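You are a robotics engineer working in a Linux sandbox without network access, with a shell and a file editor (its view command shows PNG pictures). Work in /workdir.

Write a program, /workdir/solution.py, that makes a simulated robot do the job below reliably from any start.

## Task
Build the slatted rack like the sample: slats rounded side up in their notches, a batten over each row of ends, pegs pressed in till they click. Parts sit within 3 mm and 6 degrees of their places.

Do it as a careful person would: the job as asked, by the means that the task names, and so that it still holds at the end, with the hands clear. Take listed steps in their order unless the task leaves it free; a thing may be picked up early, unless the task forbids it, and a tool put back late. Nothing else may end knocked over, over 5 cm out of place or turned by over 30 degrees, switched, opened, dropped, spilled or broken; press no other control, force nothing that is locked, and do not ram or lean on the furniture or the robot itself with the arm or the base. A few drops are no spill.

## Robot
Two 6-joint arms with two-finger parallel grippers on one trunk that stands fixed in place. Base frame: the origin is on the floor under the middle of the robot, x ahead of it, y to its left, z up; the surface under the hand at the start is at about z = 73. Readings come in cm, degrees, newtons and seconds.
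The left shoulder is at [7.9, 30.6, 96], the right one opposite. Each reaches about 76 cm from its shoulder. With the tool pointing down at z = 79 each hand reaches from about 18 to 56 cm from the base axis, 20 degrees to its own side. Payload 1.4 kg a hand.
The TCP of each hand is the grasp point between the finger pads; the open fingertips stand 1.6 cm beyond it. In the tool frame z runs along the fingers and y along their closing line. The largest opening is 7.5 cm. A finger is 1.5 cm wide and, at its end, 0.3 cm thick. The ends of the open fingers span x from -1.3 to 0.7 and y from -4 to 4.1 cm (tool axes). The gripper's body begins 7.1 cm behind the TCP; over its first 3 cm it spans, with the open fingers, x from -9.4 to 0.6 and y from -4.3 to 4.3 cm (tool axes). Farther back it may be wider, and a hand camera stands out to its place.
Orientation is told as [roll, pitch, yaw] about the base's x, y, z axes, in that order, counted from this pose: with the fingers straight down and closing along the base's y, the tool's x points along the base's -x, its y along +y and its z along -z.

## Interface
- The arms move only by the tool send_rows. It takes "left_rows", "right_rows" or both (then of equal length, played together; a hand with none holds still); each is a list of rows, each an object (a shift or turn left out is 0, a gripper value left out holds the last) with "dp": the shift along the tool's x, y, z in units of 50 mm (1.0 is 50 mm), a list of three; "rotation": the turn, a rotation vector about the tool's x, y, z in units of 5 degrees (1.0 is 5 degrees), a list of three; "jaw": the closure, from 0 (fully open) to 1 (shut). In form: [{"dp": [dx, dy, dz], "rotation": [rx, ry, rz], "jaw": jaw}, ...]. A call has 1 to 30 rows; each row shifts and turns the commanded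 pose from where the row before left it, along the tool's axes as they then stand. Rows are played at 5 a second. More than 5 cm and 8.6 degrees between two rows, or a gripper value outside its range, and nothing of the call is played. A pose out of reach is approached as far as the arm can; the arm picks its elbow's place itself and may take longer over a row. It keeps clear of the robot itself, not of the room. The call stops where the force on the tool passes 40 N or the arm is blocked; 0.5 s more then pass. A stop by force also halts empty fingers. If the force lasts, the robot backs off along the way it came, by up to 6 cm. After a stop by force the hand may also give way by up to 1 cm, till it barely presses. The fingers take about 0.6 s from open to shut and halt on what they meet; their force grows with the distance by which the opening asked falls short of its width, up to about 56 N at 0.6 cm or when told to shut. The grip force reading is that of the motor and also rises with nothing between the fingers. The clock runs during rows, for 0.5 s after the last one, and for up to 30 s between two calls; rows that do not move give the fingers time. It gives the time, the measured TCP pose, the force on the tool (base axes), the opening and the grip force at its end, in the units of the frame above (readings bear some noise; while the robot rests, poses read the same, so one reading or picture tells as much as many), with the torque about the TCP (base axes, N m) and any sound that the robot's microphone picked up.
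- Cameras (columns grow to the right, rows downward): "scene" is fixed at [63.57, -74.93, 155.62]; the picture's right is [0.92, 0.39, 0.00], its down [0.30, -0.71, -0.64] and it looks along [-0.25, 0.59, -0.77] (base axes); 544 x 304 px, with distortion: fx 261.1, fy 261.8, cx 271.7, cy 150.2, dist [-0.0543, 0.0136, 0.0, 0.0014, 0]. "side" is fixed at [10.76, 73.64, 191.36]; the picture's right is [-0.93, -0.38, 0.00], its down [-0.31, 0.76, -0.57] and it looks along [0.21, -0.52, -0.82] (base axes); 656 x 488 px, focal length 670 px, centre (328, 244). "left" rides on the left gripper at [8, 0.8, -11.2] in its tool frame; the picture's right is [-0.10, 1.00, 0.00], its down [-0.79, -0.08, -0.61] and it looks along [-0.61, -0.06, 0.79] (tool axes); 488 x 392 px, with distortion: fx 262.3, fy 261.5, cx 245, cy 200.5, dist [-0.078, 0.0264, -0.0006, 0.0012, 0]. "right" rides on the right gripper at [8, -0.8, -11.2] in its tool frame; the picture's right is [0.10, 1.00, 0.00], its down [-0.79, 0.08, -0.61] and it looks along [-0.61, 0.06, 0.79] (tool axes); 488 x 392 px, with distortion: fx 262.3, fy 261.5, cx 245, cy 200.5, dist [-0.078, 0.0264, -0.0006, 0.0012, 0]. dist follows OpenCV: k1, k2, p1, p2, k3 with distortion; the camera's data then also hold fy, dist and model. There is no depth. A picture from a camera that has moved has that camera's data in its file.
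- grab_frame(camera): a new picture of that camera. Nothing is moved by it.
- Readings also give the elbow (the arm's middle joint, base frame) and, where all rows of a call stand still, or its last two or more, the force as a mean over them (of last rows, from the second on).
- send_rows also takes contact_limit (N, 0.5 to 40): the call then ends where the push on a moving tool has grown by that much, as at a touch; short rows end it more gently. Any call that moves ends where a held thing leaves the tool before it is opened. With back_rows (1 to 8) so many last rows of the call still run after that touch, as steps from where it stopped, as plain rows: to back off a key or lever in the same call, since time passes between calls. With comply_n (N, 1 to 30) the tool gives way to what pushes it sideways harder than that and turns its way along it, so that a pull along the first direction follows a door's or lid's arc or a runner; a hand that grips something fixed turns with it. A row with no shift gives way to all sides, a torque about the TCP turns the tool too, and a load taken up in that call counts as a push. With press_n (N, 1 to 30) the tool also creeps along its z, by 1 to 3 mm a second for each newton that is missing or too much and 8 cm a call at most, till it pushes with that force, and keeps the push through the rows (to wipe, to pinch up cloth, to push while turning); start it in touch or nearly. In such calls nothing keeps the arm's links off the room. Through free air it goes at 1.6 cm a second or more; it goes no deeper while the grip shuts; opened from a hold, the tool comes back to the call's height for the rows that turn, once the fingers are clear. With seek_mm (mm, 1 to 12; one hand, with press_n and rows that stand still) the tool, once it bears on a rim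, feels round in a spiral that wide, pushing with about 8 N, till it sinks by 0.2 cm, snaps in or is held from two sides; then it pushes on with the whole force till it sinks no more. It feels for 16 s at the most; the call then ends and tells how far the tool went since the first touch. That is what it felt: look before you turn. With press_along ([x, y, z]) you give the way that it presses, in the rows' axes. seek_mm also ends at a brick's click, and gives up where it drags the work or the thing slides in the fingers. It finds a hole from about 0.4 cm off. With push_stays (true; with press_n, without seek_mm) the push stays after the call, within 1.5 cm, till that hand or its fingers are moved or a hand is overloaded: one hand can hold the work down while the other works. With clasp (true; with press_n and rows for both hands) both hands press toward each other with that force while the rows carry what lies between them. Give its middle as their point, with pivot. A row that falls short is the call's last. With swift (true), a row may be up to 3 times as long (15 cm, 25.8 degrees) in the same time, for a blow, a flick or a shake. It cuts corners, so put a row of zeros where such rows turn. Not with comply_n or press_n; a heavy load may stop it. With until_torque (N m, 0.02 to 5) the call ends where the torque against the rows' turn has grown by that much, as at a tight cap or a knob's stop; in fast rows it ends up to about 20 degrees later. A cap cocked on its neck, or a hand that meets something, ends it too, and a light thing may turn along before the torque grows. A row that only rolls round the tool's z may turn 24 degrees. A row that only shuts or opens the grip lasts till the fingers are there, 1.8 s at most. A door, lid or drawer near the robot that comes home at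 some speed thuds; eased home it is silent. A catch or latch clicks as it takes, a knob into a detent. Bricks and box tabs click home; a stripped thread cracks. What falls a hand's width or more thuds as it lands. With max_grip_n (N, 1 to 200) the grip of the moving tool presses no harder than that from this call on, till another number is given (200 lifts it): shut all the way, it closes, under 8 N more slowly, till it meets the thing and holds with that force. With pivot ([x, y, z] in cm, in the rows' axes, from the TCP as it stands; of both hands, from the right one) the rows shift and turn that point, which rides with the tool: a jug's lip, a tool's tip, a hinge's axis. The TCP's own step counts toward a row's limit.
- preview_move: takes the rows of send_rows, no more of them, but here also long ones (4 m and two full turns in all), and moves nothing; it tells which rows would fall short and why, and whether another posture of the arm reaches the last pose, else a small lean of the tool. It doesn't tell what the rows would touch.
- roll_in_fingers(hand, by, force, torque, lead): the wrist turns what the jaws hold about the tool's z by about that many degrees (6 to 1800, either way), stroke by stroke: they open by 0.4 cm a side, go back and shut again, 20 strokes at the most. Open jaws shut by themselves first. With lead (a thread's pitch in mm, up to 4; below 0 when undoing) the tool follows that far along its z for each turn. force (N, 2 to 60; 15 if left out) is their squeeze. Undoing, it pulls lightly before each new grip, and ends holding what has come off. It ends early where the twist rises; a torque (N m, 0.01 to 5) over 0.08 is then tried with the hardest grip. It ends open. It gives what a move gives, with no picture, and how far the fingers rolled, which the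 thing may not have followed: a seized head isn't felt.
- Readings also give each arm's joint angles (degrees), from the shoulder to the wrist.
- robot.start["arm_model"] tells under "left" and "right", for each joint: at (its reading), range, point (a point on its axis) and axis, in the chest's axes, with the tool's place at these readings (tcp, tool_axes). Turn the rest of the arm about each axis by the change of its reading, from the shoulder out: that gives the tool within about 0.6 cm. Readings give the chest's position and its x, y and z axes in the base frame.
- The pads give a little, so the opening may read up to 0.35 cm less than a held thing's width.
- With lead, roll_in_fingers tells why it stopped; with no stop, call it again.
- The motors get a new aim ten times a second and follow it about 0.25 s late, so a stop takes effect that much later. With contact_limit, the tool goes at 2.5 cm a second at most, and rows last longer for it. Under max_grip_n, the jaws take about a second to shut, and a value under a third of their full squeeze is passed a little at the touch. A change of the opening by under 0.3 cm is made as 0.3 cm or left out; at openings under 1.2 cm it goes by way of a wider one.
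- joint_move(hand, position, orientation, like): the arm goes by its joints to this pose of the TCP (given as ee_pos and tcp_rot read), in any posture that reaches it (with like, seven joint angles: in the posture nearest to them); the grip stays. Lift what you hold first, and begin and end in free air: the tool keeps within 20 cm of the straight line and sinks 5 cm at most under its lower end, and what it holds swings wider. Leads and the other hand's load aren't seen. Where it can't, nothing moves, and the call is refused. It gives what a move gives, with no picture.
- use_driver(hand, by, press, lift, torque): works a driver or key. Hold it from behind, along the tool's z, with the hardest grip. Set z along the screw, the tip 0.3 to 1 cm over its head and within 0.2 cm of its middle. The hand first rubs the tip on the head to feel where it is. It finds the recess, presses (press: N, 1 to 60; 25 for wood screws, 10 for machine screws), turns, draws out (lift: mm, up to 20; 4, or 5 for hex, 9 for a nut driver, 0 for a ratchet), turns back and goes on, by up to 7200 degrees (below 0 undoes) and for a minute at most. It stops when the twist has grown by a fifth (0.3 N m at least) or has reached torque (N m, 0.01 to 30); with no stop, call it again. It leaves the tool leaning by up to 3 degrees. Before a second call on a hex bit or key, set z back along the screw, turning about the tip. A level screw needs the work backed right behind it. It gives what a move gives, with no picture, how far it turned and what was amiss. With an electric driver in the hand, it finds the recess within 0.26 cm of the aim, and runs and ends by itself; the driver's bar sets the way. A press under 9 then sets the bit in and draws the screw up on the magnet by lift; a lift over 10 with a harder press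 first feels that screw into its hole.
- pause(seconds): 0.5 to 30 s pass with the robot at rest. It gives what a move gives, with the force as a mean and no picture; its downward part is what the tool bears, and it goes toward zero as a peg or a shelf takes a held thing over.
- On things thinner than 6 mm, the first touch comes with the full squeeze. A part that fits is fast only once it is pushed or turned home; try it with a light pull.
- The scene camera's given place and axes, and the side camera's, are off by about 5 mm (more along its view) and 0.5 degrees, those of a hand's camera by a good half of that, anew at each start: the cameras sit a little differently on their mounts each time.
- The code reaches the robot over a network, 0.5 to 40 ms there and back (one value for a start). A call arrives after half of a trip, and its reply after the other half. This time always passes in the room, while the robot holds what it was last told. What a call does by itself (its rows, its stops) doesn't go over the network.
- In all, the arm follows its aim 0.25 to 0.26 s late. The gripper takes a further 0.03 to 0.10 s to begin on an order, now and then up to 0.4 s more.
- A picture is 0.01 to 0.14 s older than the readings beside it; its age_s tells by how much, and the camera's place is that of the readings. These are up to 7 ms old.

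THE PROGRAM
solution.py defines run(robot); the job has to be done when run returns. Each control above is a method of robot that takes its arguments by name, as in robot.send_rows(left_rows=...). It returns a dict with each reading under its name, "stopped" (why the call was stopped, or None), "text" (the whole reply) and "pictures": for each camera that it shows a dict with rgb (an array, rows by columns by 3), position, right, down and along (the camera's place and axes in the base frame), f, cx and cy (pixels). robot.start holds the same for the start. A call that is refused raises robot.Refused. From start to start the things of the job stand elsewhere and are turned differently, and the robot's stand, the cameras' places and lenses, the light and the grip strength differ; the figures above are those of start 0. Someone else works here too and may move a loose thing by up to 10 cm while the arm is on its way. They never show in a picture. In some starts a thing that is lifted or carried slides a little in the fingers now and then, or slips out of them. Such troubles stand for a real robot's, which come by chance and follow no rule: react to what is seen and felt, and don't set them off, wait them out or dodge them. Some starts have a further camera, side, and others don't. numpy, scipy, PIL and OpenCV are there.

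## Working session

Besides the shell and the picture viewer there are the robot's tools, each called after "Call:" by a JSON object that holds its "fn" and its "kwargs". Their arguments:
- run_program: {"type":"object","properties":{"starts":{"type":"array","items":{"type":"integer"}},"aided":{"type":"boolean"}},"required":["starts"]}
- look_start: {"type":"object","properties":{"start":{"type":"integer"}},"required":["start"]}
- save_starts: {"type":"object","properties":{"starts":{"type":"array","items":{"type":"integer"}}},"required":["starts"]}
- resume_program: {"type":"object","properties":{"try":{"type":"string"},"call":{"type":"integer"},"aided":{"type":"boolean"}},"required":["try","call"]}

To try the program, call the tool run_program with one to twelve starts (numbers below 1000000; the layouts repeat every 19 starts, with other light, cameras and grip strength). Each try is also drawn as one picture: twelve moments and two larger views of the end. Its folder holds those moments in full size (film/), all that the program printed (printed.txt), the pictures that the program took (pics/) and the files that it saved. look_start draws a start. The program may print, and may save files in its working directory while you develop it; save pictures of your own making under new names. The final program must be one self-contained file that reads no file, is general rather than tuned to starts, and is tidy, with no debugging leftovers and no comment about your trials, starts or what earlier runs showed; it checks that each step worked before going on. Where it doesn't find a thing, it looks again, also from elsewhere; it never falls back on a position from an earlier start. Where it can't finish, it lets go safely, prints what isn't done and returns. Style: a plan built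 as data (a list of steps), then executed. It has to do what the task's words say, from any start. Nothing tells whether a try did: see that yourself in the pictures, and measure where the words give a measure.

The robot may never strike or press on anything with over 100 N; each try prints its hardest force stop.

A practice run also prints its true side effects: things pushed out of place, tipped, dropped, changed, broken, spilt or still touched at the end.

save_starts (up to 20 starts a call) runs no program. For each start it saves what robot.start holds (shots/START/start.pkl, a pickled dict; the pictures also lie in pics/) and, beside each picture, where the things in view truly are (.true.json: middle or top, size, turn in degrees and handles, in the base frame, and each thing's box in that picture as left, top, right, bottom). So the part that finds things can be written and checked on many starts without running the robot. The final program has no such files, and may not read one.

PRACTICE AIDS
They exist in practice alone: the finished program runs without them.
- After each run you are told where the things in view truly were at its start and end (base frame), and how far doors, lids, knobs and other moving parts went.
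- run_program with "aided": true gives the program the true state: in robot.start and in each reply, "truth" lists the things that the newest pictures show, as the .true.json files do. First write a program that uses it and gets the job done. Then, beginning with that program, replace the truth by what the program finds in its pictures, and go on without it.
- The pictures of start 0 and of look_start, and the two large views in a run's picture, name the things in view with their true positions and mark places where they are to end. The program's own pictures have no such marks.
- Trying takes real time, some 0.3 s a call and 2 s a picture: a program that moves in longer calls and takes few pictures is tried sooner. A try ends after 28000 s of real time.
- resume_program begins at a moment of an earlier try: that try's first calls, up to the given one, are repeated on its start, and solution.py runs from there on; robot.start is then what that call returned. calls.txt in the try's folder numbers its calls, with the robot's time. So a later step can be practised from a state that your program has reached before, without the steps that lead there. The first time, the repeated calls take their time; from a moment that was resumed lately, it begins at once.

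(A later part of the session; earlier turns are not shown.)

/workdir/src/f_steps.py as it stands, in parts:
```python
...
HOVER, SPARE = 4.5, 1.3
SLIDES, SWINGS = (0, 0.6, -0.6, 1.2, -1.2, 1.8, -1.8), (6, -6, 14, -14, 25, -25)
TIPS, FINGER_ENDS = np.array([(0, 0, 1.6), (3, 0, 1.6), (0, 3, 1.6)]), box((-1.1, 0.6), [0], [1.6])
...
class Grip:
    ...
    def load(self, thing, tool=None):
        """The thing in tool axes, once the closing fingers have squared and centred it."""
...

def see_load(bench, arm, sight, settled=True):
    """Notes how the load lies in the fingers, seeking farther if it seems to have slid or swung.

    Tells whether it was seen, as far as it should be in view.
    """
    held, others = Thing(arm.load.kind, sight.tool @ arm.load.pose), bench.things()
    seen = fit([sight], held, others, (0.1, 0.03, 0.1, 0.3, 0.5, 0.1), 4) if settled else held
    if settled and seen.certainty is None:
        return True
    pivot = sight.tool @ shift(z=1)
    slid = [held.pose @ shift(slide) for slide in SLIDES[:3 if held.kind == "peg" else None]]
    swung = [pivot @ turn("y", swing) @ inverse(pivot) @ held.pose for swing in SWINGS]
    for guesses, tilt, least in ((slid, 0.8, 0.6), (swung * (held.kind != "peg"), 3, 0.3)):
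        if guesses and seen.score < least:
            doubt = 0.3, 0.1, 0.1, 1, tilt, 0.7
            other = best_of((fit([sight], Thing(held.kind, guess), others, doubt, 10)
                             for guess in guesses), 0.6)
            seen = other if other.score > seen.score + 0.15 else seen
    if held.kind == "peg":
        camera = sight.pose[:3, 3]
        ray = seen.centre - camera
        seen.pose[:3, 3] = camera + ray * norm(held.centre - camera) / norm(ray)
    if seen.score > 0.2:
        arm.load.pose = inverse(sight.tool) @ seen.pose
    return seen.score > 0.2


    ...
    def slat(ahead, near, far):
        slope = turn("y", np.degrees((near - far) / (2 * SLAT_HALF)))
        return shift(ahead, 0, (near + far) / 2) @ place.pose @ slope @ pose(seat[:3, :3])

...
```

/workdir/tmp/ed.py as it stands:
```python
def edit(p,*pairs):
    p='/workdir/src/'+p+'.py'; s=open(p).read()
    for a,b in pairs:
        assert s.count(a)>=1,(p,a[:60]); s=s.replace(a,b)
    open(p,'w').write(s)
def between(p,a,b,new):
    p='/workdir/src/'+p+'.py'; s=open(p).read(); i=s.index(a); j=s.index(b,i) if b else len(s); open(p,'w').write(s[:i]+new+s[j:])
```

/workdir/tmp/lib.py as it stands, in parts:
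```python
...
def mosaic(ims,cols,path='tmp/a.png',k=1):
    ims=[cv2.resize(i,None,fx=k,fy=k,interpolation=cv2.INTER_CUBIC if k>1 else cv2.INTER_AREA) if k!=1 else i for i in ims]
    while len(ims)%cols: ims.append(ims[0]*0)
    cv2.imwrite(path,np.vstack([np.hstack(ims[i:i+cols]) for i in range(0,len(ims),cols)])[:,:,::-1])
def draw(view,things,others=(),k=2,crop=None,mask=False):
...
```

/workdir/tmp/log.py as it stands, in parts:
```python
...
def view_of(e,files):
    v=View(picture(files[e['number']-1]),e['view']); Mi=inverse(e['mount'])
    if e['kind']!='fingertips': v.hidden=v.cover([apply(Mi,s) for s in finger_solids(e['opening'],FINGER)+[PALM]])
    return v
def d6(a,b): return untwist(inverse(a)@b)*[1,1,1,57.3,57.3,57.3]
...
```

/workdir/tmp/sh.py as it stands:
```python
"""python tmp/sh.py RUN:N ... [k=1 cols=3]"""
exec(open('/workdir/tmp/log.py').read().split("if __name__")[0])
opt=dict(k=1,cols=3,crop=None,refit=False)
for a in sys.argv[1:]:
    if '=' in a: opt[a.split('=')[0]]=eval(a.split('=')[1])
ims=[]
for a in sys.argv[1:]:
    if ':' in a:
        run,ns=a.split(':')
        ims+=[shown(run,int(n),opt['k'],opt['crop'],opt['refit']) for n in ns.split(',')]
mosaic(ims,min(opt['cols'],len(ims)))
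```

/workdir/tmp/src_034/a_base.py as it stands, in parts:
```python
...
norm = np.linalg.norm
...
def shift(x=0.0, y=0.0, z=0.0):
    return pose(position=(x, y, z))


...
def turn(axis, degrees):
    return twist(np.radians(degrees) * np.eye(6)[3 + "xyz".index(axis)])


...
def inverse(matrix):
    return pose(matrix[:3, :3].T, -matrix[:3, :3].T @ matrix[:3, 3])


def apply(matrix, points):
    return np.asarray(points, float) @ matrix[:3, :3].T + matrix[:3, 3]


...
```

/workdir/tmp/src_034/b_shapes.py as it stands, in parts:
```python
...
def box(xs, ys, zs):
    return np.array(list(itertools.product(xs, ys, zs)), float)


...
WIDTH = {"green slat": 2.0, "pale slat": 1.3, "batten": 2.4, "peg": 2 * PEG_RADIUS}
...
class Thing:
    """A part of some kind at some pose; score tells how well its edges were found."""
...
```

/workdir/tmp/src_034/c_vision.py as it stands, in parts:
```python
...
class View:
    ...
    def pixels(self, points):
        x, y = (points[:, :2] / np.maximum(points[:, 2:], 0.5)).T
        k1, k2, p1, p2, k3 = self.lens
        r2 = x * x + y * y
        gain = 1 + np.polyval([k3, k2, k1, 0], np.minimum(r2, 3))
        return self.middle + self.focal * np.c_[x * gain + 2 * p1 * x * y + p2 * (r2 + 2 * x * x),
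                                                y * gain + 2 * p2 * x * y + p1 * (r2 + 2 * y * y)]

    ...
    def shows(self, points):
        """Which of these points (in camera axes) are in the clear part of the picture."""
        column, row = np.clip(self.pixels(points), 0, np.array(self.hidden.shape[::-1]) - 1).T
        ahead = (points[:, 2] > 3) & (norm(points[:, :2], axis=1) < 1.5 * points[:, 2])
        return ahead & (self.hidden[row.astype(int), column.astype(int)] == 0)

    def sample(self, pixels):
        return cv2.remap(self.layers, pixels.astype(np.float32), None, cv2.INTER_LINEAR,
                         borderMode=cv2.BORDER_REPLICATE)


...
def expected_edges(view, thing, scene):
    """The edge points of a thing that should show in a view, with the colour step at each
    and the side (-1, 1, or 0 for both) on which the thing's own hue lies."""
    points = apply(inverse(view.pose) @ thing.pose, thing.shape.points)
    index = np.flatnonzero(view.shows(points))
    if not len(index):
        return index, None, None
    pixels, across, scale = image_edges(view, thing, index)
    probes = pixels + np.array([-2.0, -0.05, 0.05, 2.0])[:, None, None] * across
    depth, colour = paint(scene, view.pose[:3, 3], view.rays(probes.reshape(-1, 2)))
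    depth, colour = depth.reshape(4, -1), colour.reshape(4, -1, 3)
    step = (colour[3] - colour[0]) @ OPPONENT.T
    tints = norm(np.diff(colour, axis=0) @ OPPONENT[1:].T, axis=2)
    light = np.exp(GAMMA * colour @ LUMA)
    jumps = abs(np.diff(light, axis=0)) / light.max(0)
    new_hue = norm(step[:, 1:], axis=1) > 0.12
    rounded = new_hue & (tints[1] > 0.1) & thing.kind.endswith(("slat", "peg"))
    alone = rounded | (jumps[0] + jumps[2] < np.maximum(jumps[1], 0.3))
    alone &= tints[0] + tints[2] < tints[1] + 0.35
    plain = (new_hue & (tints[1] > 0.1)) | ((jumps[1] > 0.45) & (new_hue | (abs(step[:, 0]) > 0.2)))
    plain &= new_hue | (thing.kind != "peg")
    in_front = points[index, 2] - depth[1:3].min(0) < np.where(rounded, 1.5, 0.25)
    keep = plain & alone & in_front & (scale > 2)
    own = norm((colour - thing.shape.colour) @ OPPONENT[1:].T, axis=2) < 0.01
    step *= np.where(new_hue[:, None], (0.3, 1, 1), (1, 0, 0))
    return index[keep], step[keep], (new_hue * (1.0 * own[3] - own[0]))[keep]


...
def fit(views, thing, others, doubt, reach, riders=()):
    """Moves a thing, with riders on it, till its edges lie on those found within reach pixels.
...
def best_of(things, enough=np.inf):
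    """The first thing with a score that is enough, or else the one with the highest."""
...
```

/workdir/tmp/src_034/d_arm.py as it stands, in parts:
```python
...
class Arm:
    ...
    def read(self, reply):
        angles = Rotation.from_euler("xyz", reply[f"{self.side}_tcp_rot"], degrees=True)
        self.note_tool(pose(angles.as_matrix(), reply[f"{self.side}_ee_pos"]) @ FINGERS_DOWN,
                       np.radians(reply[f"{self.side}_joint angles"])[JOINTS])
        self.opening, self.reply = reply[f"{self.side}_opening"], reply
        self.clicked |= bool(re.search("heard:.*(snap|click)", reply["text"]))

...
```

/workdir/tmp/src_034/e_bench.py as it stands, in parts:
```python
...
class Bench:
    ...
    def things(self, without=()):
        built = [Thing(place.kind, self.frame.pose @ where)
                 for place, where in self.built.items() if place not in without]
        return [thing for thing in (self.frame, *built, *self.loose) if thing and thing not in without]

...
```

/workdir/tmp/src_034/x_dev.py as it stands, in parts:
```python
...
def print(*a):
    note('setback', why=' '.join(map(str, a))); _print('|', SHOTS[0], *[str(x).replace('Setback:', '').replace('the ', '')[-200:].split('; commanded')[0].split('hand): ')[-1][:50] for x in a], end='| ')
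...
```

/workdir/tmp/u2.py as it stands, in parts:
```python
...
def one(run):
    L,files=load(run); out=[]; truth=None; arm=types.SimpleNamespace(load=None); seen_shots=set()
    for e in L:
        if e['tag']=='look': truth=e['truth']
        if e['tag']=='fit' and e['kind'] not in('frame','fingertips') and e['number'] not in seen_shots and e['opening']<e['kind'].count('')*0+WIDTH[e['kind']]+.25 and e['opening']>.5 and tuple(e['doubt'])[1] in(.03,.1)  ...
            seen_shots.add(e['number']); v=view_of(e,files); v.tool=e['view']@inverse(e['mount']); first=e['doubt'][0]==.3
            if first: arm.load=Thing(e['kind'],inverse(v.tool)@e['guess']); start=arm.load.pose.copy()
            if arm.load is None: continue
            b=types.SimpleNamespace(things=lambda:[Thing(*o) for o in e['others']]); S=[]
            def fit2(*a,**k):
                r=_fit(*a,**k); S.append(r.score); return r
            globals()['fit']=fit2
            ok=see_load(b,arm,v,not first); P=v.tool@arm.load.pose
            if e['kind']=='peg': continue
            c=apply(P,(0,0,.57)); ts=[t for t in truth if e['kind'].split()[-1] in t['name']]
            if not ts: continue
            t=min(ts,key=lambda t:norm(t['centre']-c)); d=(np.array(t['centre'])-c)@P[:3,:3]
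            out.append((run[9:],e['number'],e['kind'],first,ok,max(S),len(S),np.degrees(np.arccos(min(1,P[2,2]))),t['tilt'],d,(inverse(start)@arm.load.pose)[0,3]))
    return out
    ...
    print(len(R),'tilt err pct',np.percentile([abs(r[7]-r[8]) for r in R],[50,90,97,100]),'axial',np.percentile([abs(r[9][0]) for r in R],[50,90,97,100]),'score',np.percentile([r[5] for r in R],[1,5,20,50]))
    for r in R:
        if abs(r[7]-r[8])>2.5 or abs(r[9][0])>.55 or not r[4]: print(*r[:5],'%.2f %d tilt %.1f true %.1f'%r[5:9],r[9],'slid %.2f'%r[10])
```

View /workdir/tmp/a.png

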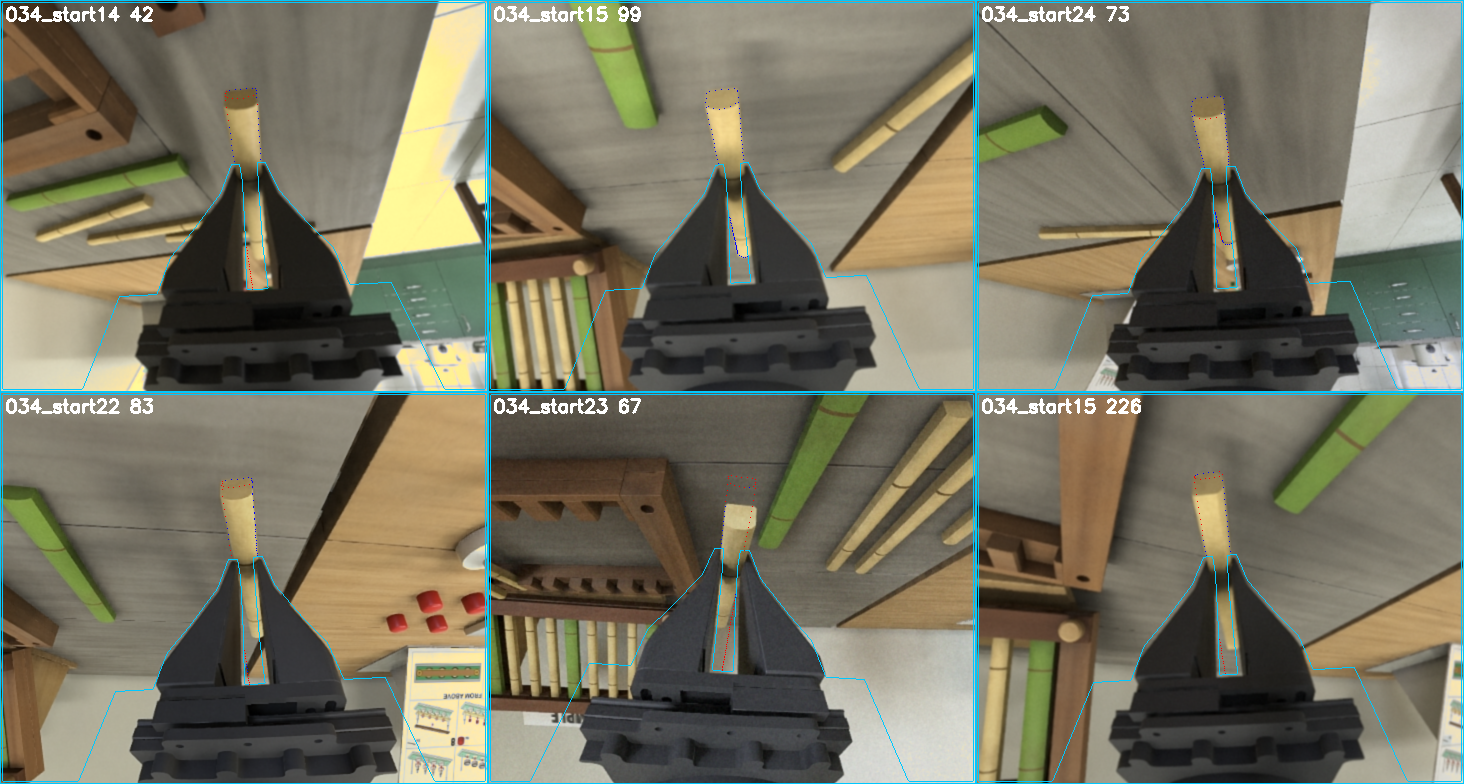

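```bash
cd /workdir && cat > tmp/e.py <<'E'
exec(open('/workdir/tmp/ed.py').read())
between('f_steps','def see_load(','    if held.kind == "peg":\n        camera','''def see_load(bench, arm, sight, settled=True):
    """Notes how the load lies in the fingers, seeking along it if it seems to have slid.

    Tells whether it was seen, as far as it should be in view.
    """
    held, others = Thing(arm.load.kind, sight.tool @ arm.load.pose), bench.things()
    seen = fit([sight], held, others, (0.1, 0.03, 0.1, 0.3, 0.5, 0.1), 4) if settled else held
    if settled and seen.certainty is None:
        return True
    if seen.score < 0.6:
        guesses = (Thing(held.kind, held.pose @ shift(slide)) for slide in SLIDES)
        slid = best_of((fit([sight], guess, others, (0.3, 0.1, 0.05, 0.5, 0.15, 0.5), 10)
                        for guess in guesses), 0.65)
        seen = slid if slid.score > seen.score + 0.1 else seen
''')
edit('f_steps',('SLIDES, SWINGS = (0, 0.6, -0.6, 1.2, -1.2, 1.8, -1.8), (6, -6, 14, -14, 25, -25)','SLIDES = 0, -0.6, 0.6, -1.2, 1.2, -1.8, 1.8'))
s=open('/workdir/tmp/u2.py').read()
s=s.replace("        if e['tag']=='look': truth=e['truth']\n","""        if e['tag']=='look': truth=e['truth']
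        if e['tag']=='fit' and e['kind']=='frame' and e['score']>.3 and truth:
            f=[t for t in truth if 'frame' in t['name']]
            if f: off=np.array(f[0]['centre'])-apply(e['pose'],(0,0,1.5)); fn=e['number']
""").replace("d=(np.array(t['centre'])-c)@P[:3,:3]","d=(np.array(t['centre'])-off-c)@P[:3,:3]*(fn==e['number'])")
s=s.replace("    for r in R:\n        if abs(r[7]-r[8])>2.5 or abs(r[9][0])>.55 or not r[4]: print(*r[:5],'%.2f %d tilt %.1f true %.1f'%r[5:9],r[9],'slid %.2f'%r[10])","    for r in [r for r in R if (abs(r[7]-r[8])>2.5 or abs(r[9][0])>.45 or not r[4]) and r[8]<60][:30]: print(*r[:2],r[2][:5],int(r[3]),int(r[4]),'%.2f %d tilt %.1f/%.0f'%r[5:9],'ax %.2f slid %.2f'%(r[9][0],r[10]))")
open('/workdir/tmp/u2.py','w').write(s)
E
python tmp/e.py && time OMP_NUM_THREADS=1 python tmp/u2.py 034
```

```text
563 tilt err pct [ 0.37  0.87  3.13 89.42] axial [0.06 0.24 1.01 2.36] score [0.44 0.54 0.68 0.92]
16 141 pale  0 1 0.50 8 tilt 1.1/4 ax 0.66 slid -0.53
16 142 pale  0 1 0.53 8 tilt 1.7/4 ax 0.72 slid -0.57
16 145 pale  0 1 0.47 8 tilt 1.0/4 ax -0.05 slid -0.15
19 79 pale  0 1 0.61 8 tilt 3.1/3 ax 0.80 slid -0.74
19 86 pale  0 1 0.63 8 tilt 9.1/9 ax 0.72 slid -0.84
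19 87 pale  0 1 0.82 3 tilt 11.3/3 ax 1.51 slid -1.66
19 88 pale  0 1 0.50 8 tilt 16.2/1 ax 0.03 slid -0.21
19 143 pale  0 1 0.61 8 tilt 1.3/4 ax 0.70 slid -0.67
19 144 pale  0 1 0.45 8 tilt 1.4/4 ax 0.89 slid -0.84
19 145 pale  0 1 0.42 8 tilt 0.7/4 ax 0.78 slid -0.87
19 146 pale  0 1 0.54 8 tilt 0.1/4 ax 2.36 slid -2.29
19 147 pale  0 1 0.48 8 tilt 2.1/4 ax 2.29 slid -2.35
19 148 pale  0 1 0.44 8 tilt 0.5/4 ax 1.00 slid -0.99
19 149 pale  0 1 0.59 8 tilt 0.8/4 ax 0.83 slid -0.74
19 150 pale  0 1 0.50 8 tilt 0.6/4 ax 1.76 slid -1.91
19 151 pale  0 1 0.58 8 tilt 2.7/4 ax 1.83 slid -1.93
19 152 pale  0 1 0.47 8 tilt 1.3/4 ax 1.77 slid -1.89
19 153 pale  0 1 0.62 1 tilt 2.6/4 ax 1.75 slid -1.90
19 182 pale  0 1 0.68 7 tilt 1.3/4 ax 1.66 slid -1.69
19 184 pale  0 1 0.61 8 tilt 0.3/4 ax 0.11 slid -0.35
19 185 pale  0 1 0.72 2 tilt 0.3/3 ax 0.21 slid -0.26
19 187 pale  0 1 0.62 8 tilt 1.3/4 ax 0.13 slid -0.19
19 188 pale  0 1 0.61 8 tilt 1.3/4 ax 0.44 slid -0.48
19 189 pale  0 1 0.57 8 tilt 1.3/4 ax 1.08 slid -1.15
19 190 pale  0 1 0.63 8 tilt 3.7/4 ax 1.83 slid -1.83
22 84 pale  0 1 0.64 8 tilt 8.1/5 ax 0.33 slid -0.41
22 85 pale  0 1 0.61 8 tilt 8.1/5 ax 0.21 slid -0.33
22 86 pale  0 1 0.61 8 tilt 6.7/4 ax 0.24 slid -0.32
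23 68 pale  0 1 0.52 8 tilt 6.6/7 ax 1.38 slid -1.00
23 71 pale  0 1 0.59 8 tilt 3.7/4 ax -0.51 slid 0.86
real	0m50.695s
user	1m23.992s
sys	0m0.663s
```

```bash
cd /workdir && python tmp/sh.py 034_start19:79,86,143,146 034_start16:141 034_start23:68,71 034_start22:84 k=3 cols=4 crop=180,50,310,220
```

```text
(no output)
```

View /workdir/tmp/a.png

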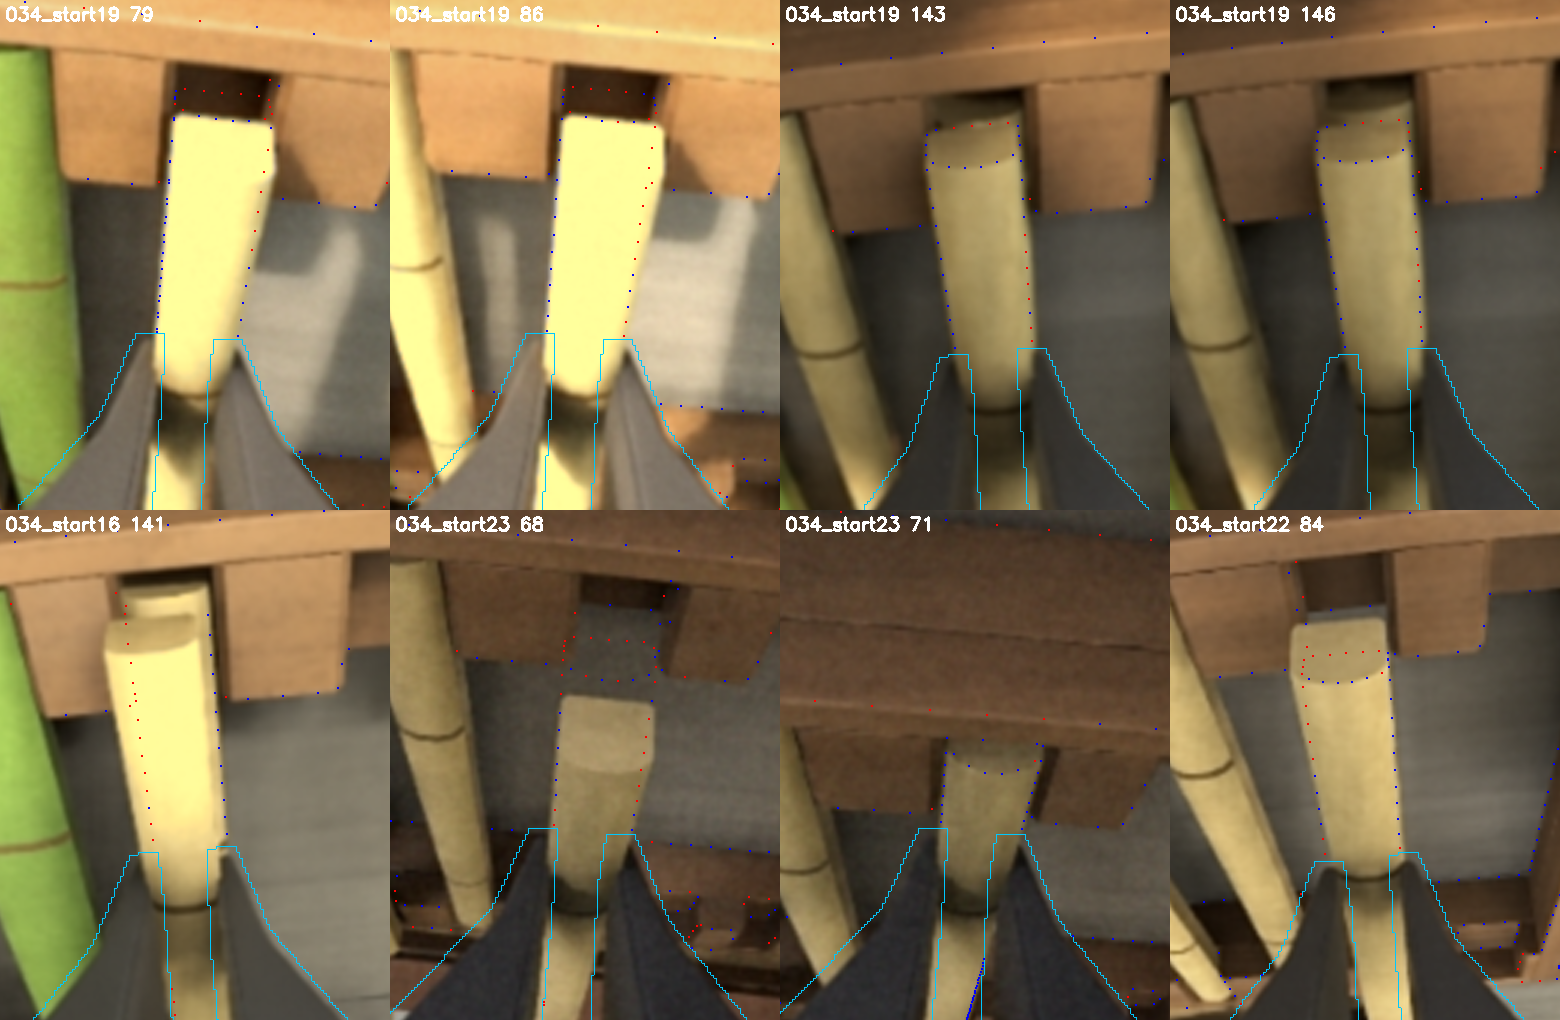

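```bash
cd /workdir && cat > tmp/e.py <<'E'
exec(open('/workdir/tmp/ed.py').read())
edit('c_vision',('''    rounded = new_hue & (tints[1] > 0.1) & thing.kind.endswith(("slat", "peg"))
''','''    curved = thing.kind.endswith(("slat", "peg"))
    rounded = new_hue & (tints[1] > 0.1) & curved
'''),('plain &= new_hue | (thing.kind != "peg")','plain &= new_hue | (not curved)'))
edit('f_steps',('SLIDES = 0, -0.6, 0.6, -1.2, 1.2, -1.8, 1.8','SLIDES = 0, -0.7, 0.7, -1.4, 1.4, -2.1, 2.1, -2.8, 2.8'))
E
python tmp/e.py && time OMP_NUM_THREADS=1 python tmp/u2.py 034 | grep -v "^19 1[4589]\|^16 14"
```

```text
563 tilt err pct [ 0.38  0.95  3.12 89.43] axial [0.06 0.26 0.98 2.27] score [0.49 0.58 0.78 0.96]
14 43 pale  0 1 0.63 1 tilt 2.7/3 ax -0.97 slid 0.90
14 44 pale  0 1 0.81 1 tilt 2.0/3 ax -0.98 slid 0.87
14 45 pale  0 1 0.81 1 tilt 1.1/0 ax -0.99 slid 0.88
14 52 green 0 1 0.68 3 tilt 0.2/0 ax 0.51 slid -0.41
16 139 pale  0 1 0.61 10 tilt 3.2/3 ax -0.57 slid 0.63
16 150 pale  0 1 0.79 1 tilt 3.4/4 ax -0.59 slid 0.57
16 151 pale  0 1 0.78 1 tilt 3.0/4 ax -0.62 slid 0.58
16 152 pale  0 1 0.78 1 tilt 2.6/4 ax -0.98 slid 0.59
19 87 pale  0 1 0.96 2 tilt 11.3/3 ax 0.25 slid -0.40
19 88 pale  0 1 0.56 10 tilt 16.1/1 ax 0.01 slid -0.19
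19 177 pale  0 1 0.58 10 tilt 6.5/7 ax 2.05 slid -2.10
real	0m43.160s
user	1m19.318s
sys	0m0.650s
```

```bash
cd /workdir && cat > tmp/u3.py <<'E'
exec(open('/workdir/tmp/log.py').read().split("if __name__")[0])
ims=[]
for a in sys.argv[1:]:
    run,n=a.split(':'); L,files=load('034_start'+run); e=[e for e in L if e['tag']=='fit' and e['number']==int(n) and 'slat' in e['kind']][0]
    v=view_of(e,files); oth=[Thing(*o) for o in e['others']]
    R=[fit([v],Thing(e['kind'],e['guess']@shift(s)),oth,(0.3,.1,.05,.5,.15,.5),10) for s in SLIDES]
    print(a,[(round(float(d6(e['guess'],r.pose)[0]),2),round(float(r.score),2)) for r in R])
    ims.append(draw(v,[R[0]],oth,3,(170,50,320,310),True))
mosaic(ims,len(ims))
E
python tmp/u3.py 14:42 14:52 19:177
```

```text
14:42 [(-0.09, 0.32), (-0.69, 0.01), (0.87, 0.29), (-1.4, 0.01), (0.91, 0.34), (-2.1, 0.01), (2.02, 0.03), (-2.8, 0.01), (2.69, 0.03)]
14:52 [(0.08, 0.61), (-0.44, 0.52), (0.59, 0.69), (-1.34, 0.15), (1.05, 0.65), (-1.88, 0.43), (1.91, 0.16), (-1.9, 0.43), (2.74, 0.5)]
19:177 [(-0.0, 0.59), (-0.13, 0.59), (0.05, 0.59), (-1.29, 0.58), (1.35, 0.23), (-2.15, 0.51), (1.8, 0.22), (-2.83, 0.51), (2.72, 0.05)]
```

View /workdir/tmp/a.png

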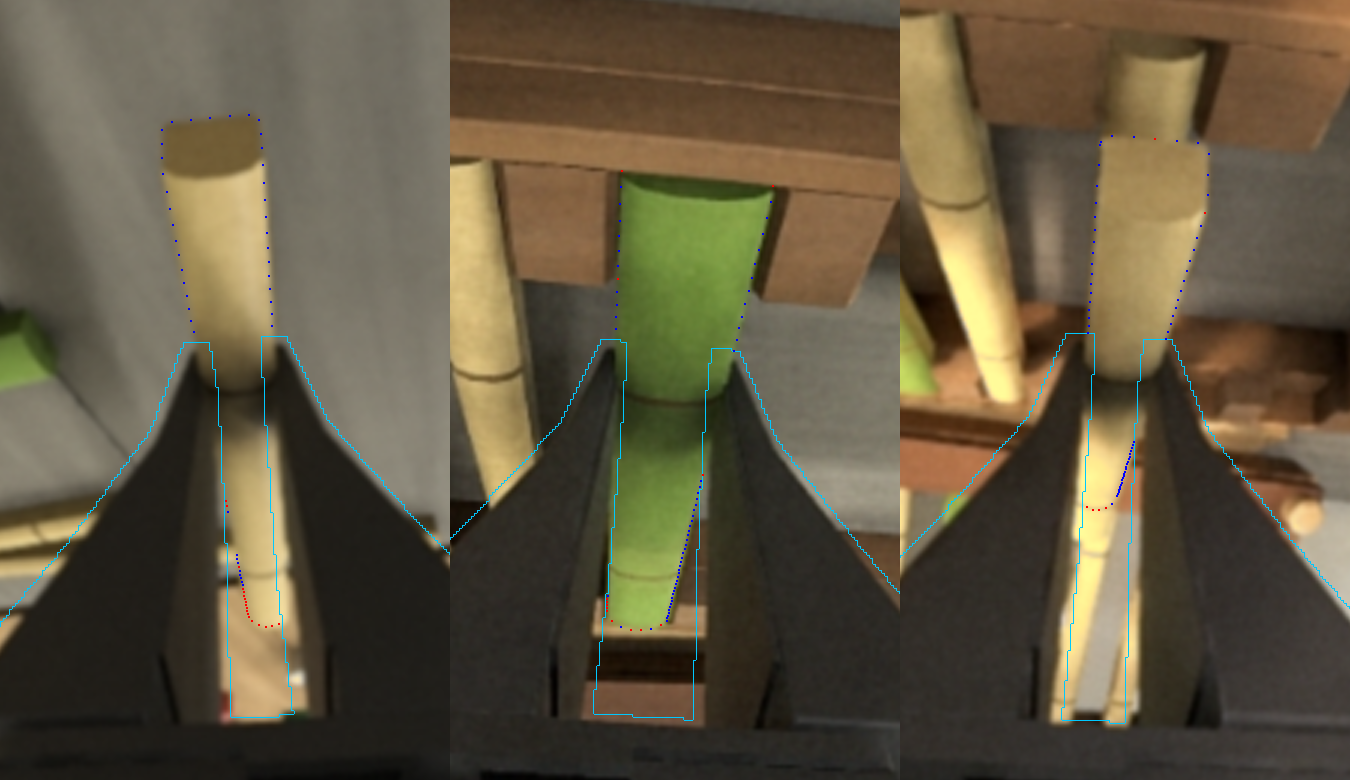

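```bash
cd /workdir && cat > tmp/e.py <<'E'
exec(open('/workdir/tmp/ed.py').read())
between('f_steps','    held, others = Thing(arm.load.kind, sight.tool @ arm.load.pose), bench.things()\n','    if held.kind == "peg":\n        camera','''    def slid_by(length):
        guess = Thing(held.kind, held.pose @ shift(length))
        slid = fit([sight], guess, others, (0.3, 0.1, 0.05, 0.5, 0.15, 0.5), 10)
        slid.score *= 0.75 if length else 1
        return slid

    held, others = Thing(arm.load.kind, sight.tool @ arm.load.pose), bench.things()
    seen = fit([sight], held, others, (0.1, 0.03, 0.1, 0.3, 0.5, 0.1), 4) if settled else held
    if settled and seen.certainty is None:
        return True
    if seen.score < 0.6:
        slid = best_of(map(slid_by, SLIDES), 0.6)
        seen = slid if slid.score > seen.score + 0.1 else seen
''')
E
python tmp/e.py && time OMP_NUM_THREADS=1 python tmp/u2.py 034 | grep -v "^19 1[4589]\|^16 14"; cat > tmp/u4.py <<'E'
"""replays the looks at loose things, with roll hypotheses"""
exec(open('/workdir/tmp/log.py').read().split("if __name__")[0])
from multiprocessing import Pool
def rolled(T,a,w):
    lift={0:0,90:w/2,-90:w/2,180:1.2}[a]; side={0:0,90:.6,-90:-.6,180:0}[a]
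    return T@shift(0,side,lift)@turn('x',a)
def one(run):
    L,files=load(run); out=[]
    for e in L:
        if e['tag']=='look': truth=e['truth']
        if e['tag']=='fit' and 'slat' in e['kind'] and tuple(e['doubt'])[:3] in((.7,.7,.3),(.3,.3,.3)) and e['doubt'][3]==.7:
            v=view_of(e,files); oth=[Thing(*o) for o in e['others']]
            ts=[t for t in truth if 'slat' in t['name']]; t=min(ts,key=lambda t:norm(t['centre']-e['guess'][:3,3]))
            r=fit([v],Thing(e['kind'],e['guess']),oth,e['doubt'],e['reach']); S=[]
            for a in (0,90,-90,180):
                d=(.2,.2,.2,.7,.7,1)
                S.append(fit([v],Thing(e['kind'],rolled(r.pose,a,WIDTH[e['kind']])),oth,d,7).score)
            out.append((run[9:],e['number'],e['kind'][:5],e['reach'],t['tilt'],round(float(norm((t['centre']-r.centre)[:2])),1),round(float(e['score']),2),round(float(r.score),2),np.array(S),round(float(d6(e['pose'],r.pose)[0]),2)))
    return out
if __name__=='__main__':
    R=sum(Pool(2).map(one,[d.split('/')[1] for d in sorted(glob.glob(f'runs/{sys.argv[1]}*'))]),[])
    print(len(R),np.percentile([r[7] for r in R],[1,5,20,50]))
    for r in [r for r in R if r[4]>5 or r[7]<.5 or r[8][1:].max()>r[8][0]-.05 or abs(r[9])>.3][:45]: print(*r)
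E
OMP_NUM_THREADS=1 python tmp/u4.py 034
```

```text
563 tilt err pct [ 0.38  0.96  3.11 89.43] axial [0.06 0.25 0.56 1.47] score [0.49 0.59 0.79 0.96]
16 139 pale  0 1 0.61 10 tilt 3.2/3 ax -0.57 slid 0.63
16 150 pale  0 1 0.79 1 tilt 3.4/4 ax -0.59 slid 0.57
16 151 pale  0 1 0.78 1 tilt 3.0/4 ax -0.62 slid 0.58
16 152 pale  0 1 0.78 1 tilt 2.6/4 ax -0.98 slid 0.59
19 87 pale  0 1 0.96 2 tilt 11.3/3 ax 0.25 slid -0.40
19 88 pale  0 1 0.56 10 tilt 16.1/1 ax 0.05 slid -0.23
251 [0.04 0.7  0.93 0.98]
13 58 pale  20 0 1.9 1.0 0.6 [0.95 0.11 0.19 0.36] 1.03
14 33 pale  20 0 0.7 0.89 0.61 [0.61 0.72 0.15 0.54] -0.01
14 54 pale  20 0 0.4 1.0 1.0 [1.   0.75 0.87 0.95] -0.01
14 61 pale  20 0 0.3 1.0 1.0 [1.   0.75 0.76 0.98] 0.0
14 68 pale  20 0 8.2 0.0 0.0 [0. 0. 0. 0.] -0.0
14 79 pale  20 0 0.3 1.0 0.98 [1.   0.75 0.76 0.98] -0.0
15 90 pale  7 0 1.3 0.68 0.81 [0.81 0.15 0.98 0.7 ] -0.02
15 98 pale  7 0 1.7 0.37 0.78 [0.61 0.1  0.76 0.71] -0.0
15 120 pale  20 0 1.5 1.0 1.0 [1.   0.51 0.76 0.95] 0.0
15 130 pale  20 90 1.5 0.22 0.22 [0.23 0.83 0.95 0.1 ] -0.08
15 151 pale  20 90 1.7 0.92 0.92 [0.93 0.23 0.98 0.89] 0.0
15 152 pale  7 90 1.9 0.88 0.88 [0.88 0.13 1.   0.9 ] 0.0
15 154 pale  20 90 1.3 0.1 0.1 [0.11 0.84 0.83 0.11] -0.07
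15 175 pale  20 90 1.3 0.21 0.23 [0.74 0.71 0.92 0.46] -0.13
15 196 pale  20 90 1.7 0.92 0.92 [0.93 0.92 0.95 0.88] 0.0
15 197 pale  7 90 1.8 0.88 0.88 [0.88 0.12 1.   0.94] 0.0
15 199 pale  20 90 1.8 0.37 0.74 [0.74 0.47 0.74 0.55] 0.0
15 200 pale  7 90 2.0 0.3 0.6 [0.61 0.17 0.53 0.52] -0.0
15 221 pale  20 90 1.8 0.91 0.91 [0.95 0.23 0.98 0.87] 0.0
15 222 pale  7 90 1.9 0.89 0.89 [0.89 0.11 1.   0.88] 0.0
15 224 pale  20 90 1.8 0.42 0.69 [0.7  0.69 0.86 0.28] -0.12
15 225 pale  7 90 1.8 0.42 0.85 [0.96 0.7  1.   0.64] -0.15
15 232 green 20 0 1.2 0.92 0.86 [1.   0.06 0.11 0.98] -0.02
16 29 green 20 0 5.1 0.09 0.09 [0.09 0.06 0.06 0.07] -0.02
16 50 green 20 0 1.1 0.96 1.0 [0.86 0.07 0.06 0.98] -0.01
16 136 pale  20 0 1.0 1.0 1.0 [1.   0.15 0.77 1.  ] -0.0
19 47 green 20 0 2.9 0.03 0.0 [0.17 0.02 0.03 0.26] 0.73
19 82 pale  20 0 0.3 0.89 0.81 [0.81 0.76 0.75 0.7 ] -0.01
19 104 pale  20 0 0.3 0.89 0.81 [0.81 0.76 0.15 0.68] -0.02
19 233 green 20 0 0.4 0.72 0.71 [0.73 0.05 0.09 0.69] -0.0
19 234 green 7 0 0.4 0.71 0.72 [0.73 0.07 0.06 0.7 ] -0.0
20 69 pale  7 0 0.6 1.0 1.0 [0.81 0.25 0.72 0.83] -0.0
21 26 pale  20 0 5.4 0.0 0.0 [0.01 0.02 0.02 0.01] -0.01
21 45 pale  7 0 2.2 0.98 1.0 [1.   0.76 0.1  0.96] -0.01
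21 72 pale  20 0 2.7 1.0 1.0 [1.   0.15 0.88 0.98] 0.01
23 55 pale  7 0 1.4 0.82 1.0 [0.81 0.73 0.1  0.85] -0.0
23 117 pale  20 0 0.5 0.31 1.0 [1.   0.72 0.73 0.71] 0.6
23 138 pale  20 0 0.3 1.0 1.0 [1.   0.26 0.76 1.  ] -0.01
23 166 pale  20 0 0.5 0.33 1.0 [1.   0.16 0.76 0.55] 0.87
23 187 pale  20 0 0.5 0.33 1.0 [1.   0.15 0.77 1.  ] 0.66
23 208 pale  20 0 0.5 0.15 1.0 [1.   0.74 0.77 0.56] 1.11
24 78 pale  20 0 0.8 0.89 0.8 [0.81 0.26 0.67 0.83] 0.0
real	0m39.668s
user	1m9.613s
sys	0m0.584s
```

```bash
cd /workdir && cat > tmp/u5.py <<'E'
exec(open('/workdir/tmp/log.py').read().split("if __name__")[0])
for d in sorted(glob.glob('runs/034*')):
    L=pickle.load(open(d+'/log.pkl','rb')); out=[]; last=None
    for e in L:
        if e['tag']=='fit' and e['kind']=='pale slat' and tuple(e['doubt'])[:3]==(.3,.1,.3) and e['number']!=last and e['opening']<1.6:
            last=e['number']; out.append(f"{e['side'][0]}{e['opening']}")
    print(d[14:],' '.join(out[:30]))
E
python tmp/u5.py; python tmp/sh.py 034_start15:90,98,152,200,225,197 034_start14:33 034_start13:58 k=3 cols=4 crop=180,60,310,230
```

```text
13 r1.17 r1.17 l1.17 l1.17 l1.17 l1.17 l1.17 l1.17
14 r1.19 r1.19 l1.19 l1.19 l1.19 l1.19
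15 r1.17 r1.17 l1.17 l1.17 l1.17 l1.21 l1.17 l1.09 l1.09 l1.09 l1.09 l1.09 l1.09 l1.09
16 r1.18 r1.18 l1.18 l1.18 l1.18 l1.2 l1.2 l1.2 l1.2
17 r1.17 r1.17 l1.17 l1.17 l1.2 l1.17 l1.17
18 r1.19 r1.19 l1.17 l1.19 l1.19 l1.17
19 r1.18 r1.18 r1.18 r1.18 r1.18 r1.18 r1.18 r1.2 l1.18 l1.18 l1.18 r1.18 l1.18 l1.18 l1.2 l1.2 l1.2 l1.2 l1.2 l1.2 l1.2 l1.2 r1.18 r1.18 r1.18 r1.18 r1.18 r1.18 r1.18 l1.18
20 r1.18 r1.18 l1.18 l1.18 l1.18 l1.18
21 r1.18 r1.18 l1.18 l1.18 l1.18 l1.18
22 r1.17 r1.18 l1.17 l1.17 l1.17 l1.17 l1.14 l1.14 l1.14
23 r1.18 r1.18 r1.18 r1.18 r1.18 r1.18 r1.18 r1.18 r1.18 r1.18 l1.17 l1.17 l1.17 l1.17 l1.18 l1.18 l1.18 l1.18 l1.18 l1.18 l1.18 l1.18 l1.18 l1.18
24 r1.18 r1.18 l1.18 l1.18 l1.18 l1.18 l1.18 l1.18
```

View /workdir/tmp/a.png

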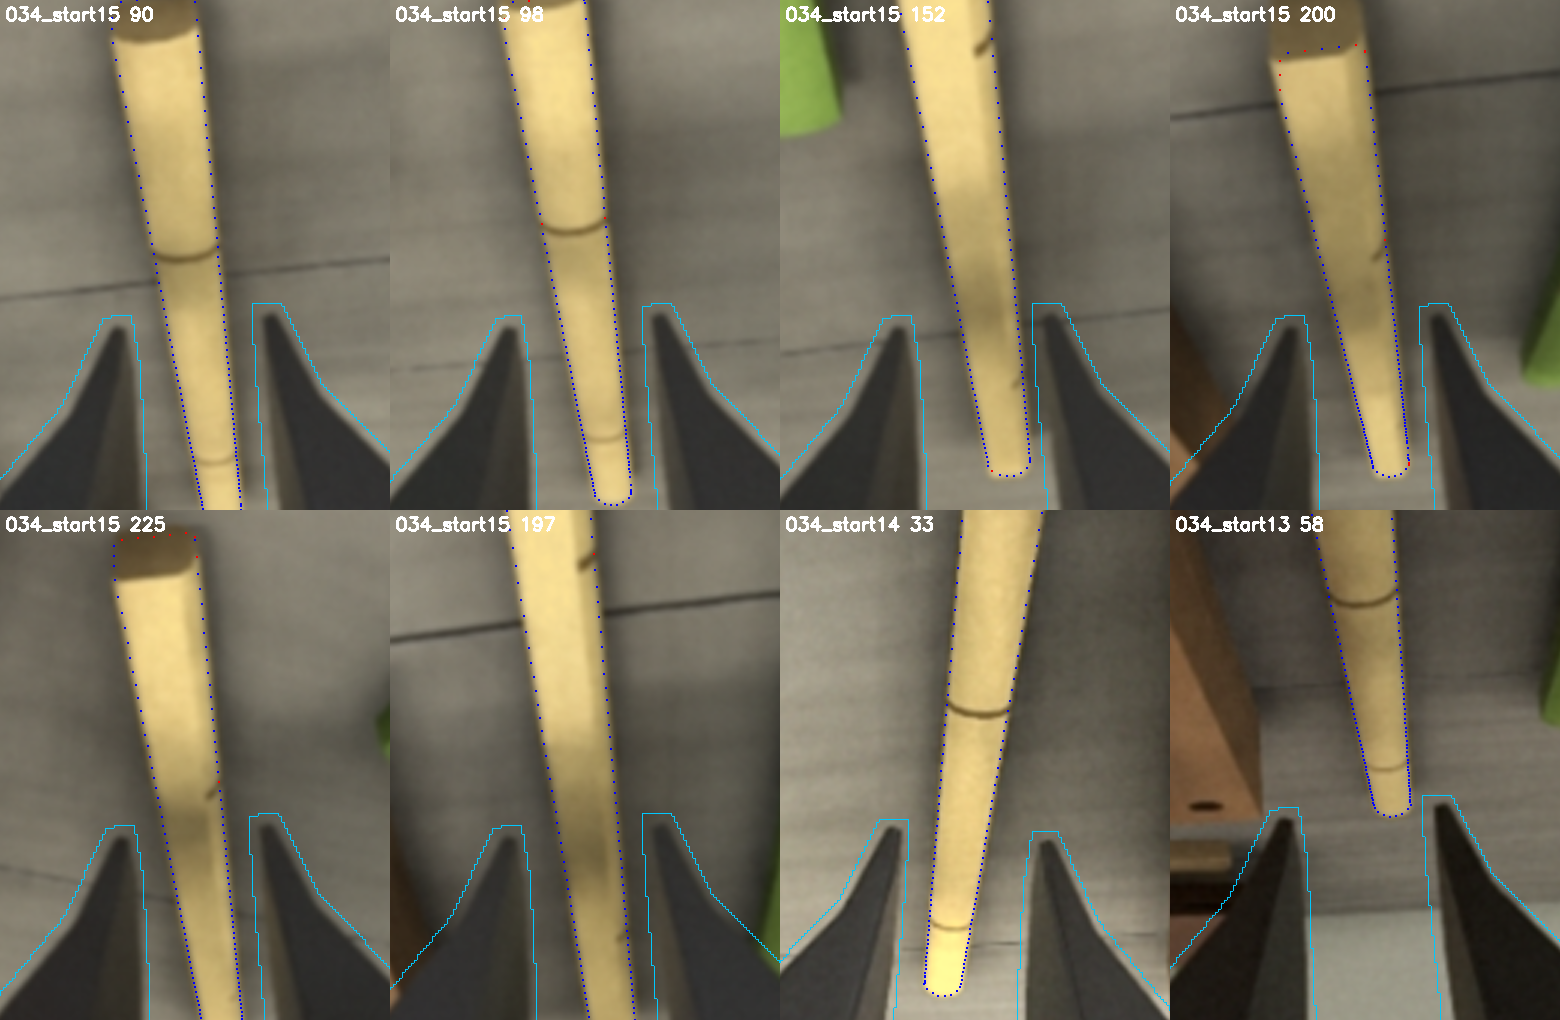

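```bash
cd /workdir && cat > tmp/u6.py <<'E'
exec(open('/workdir/tmp/log.py').read().split("if __name__")[0])
from multiprocessing import Pool
def rings(view, slat):
    half,top=slat.shape.corners.max(0)[1:]
    points=box(np.arange(-8,8,0.04),np.array([-0.75,-0.3,0,0.3,0.75])*half,[top-0.1])
    points[:,2]-=0.3*(points[:,1]/half)**2
    points=apply(inverse(view.pose)@slat.pose,points)
    light=np.log(view.sample(view.pixels(points).reshape(-1,5,2))[...,1])
    dips=cv2.morphologyEx(light,cv2.MORPH_BLACKHAT,np.ones((15,1)))*(cv2.erode(view.shows(points).reshape(-1,5).astype(np.uint8),np.ones((15,1))))
    return dips.max(0),-8+.04*dips.argmax(0)
def one(run):
    L,files=load(run); out=[]
    for e in L:
        if e['tag']=='look': truth=e['truth']
        if e['tag']=='fit' and 'slat' in e['kind'] and tuple(e['doubt'])[:3] in((.7,.7,.3),(.3,.3,.3)) and e['doubt'][3]==.7 and e['score']>.2:
            v=view_of(e,files); ts=[t for t in truth if 'slat' in t['name']]; t=min(ts,key=lambda t:norm(t['centre']-e['guess'][:3,3]))
            out.append((run[9:],e['number'],e['kind'][:5],e['reach'],t['tilt'],*rings(v,Thing(e['kind'],e['pose']))))
    return out
if __name__=='__main__':
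    R=sum(Pool(2).map(one,[d.split('/')[1] for d in sorted(glob.glob(f'runs/{sys.argv[1]}*'))]),[])
    for k in('green','pale '):
      for reach in(20,7):
        U=[r for r in R if r[4]<45 and r[2]==k and r[3]==reach]; print(k,reach,len(U),np.percentile([np.median(r[5][1:4]) for r in U],[0,2,10,50]),np.percentile([abs(r[6][2]) for r in U],[0,10,50,90,100]))
    for r in R:
        if r[4]>45: print(*r)
    for r in sorted([r for r in R if r[4]<45],key=lambda r:np.median(r[5][1:4]))[:5]: print(*r)
E
OMP_NUM_THREADS=1 python tmp/u6.py 034
```

```text
green 20 40 [0.2  0.22 0.25 0.29] [4.36 4.36 4.4  4.44 4.52]
green 7 40 [0.16 0.18 0.22 0.27] [4.24 4.32 4.38 4.44 4.52]
pale  20 78 [0.28 0.31 0.36 0.46] [3.52 4.36 4.4  4.4  4.48]
pale  7 75 [0.18 0.28 0.36 0.46] [4.28 4.36 4.4  4.4  4.88]
15 130 pale  20 90 [0.02 0.01 0.03 0.02 0.28] [ 0.96 -6.16 -7.2   2.24 -4.16]
15 151 pale  20 90 [0.02 0.01 0.03 0.02 0.53] [-5.6  -2.32 -8.    1.4  -5.04]
15 152 pale  7 90 [0.03 0.03 0.03 0.02 0.6 ] [-3.44  1.08 -7.36  1.36 -5.2 ]
15 175 pale  20 90 [0.02 0.02 0.03 0.02 0.23] [-8.   -5.16 -8.   -5.28 -4.12]
15 196 pale  20 90 [0.02 0.02 0.02 0.02 0.51] [-3.76 -0.96 -7.28 -8.   -5.12]
15 197 pale  7 90 [0.05 0.03 0.03 0.03 0.61] [ 1.48  1.04  1.28  1.44 -5.2 ]
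15 199 pale  20 90 [0.02 0.02 0.03 0.01 0.32] [-4.44 -3.28 -7.04 -7.16 -4.84]
15 200 pale  7 90 [0.04 0.01 0.02 0.04 0.27] [-6.72  1.28 -7.2  -4.   -4.92]
15 221 pale  20 90 [0.04 0.01 0.02 0.02 0.53] [-6.36 -6.76 -3.64  0.08 -4.92]
15 222 pale  7 90 [0.03 0.01 0.03 0.03 0.53] [ 1.08 -7.6  -7.24  1.48 -5.  ]
15 224 pale  20 90 [0.02 0.01 0.02 0.02 0.36] [-6.8  -1.6  -6.36  1.92 -4.2 ]
15 225 pale  7 90 [0.03 0.01 0.02 0.04 0.33] [-3.4  -3.   -3.52 -3.36 -4.12]
19 222 green 7 0 [0.18 0.18 0.14 0.16 0.13] [-4.24 -4.32 -4.32 -4.32 -4.24]
15 124 pale  7 0 [0.11 0.17 0.18 0.24 0.23] [-4.28 -4.36 -4.36 -4.32 -4.24]
20 48 green 7 0 [0.19 0.21 0.18 0.19 0.18] [-4.2  -4.28 -4.28 -4.28 -4.2 ]
20 47 green 20 0 [0.19 0.22 0.2  0.19 0.19] [-4.32 -4.36 -4.36 -4.36 -4.24]
18 86 green 7 0 [0.16 0.17 0.2  0.25 0.22] [-4.08 -4.24 -4.24 -4.28 -4.2 ]
```

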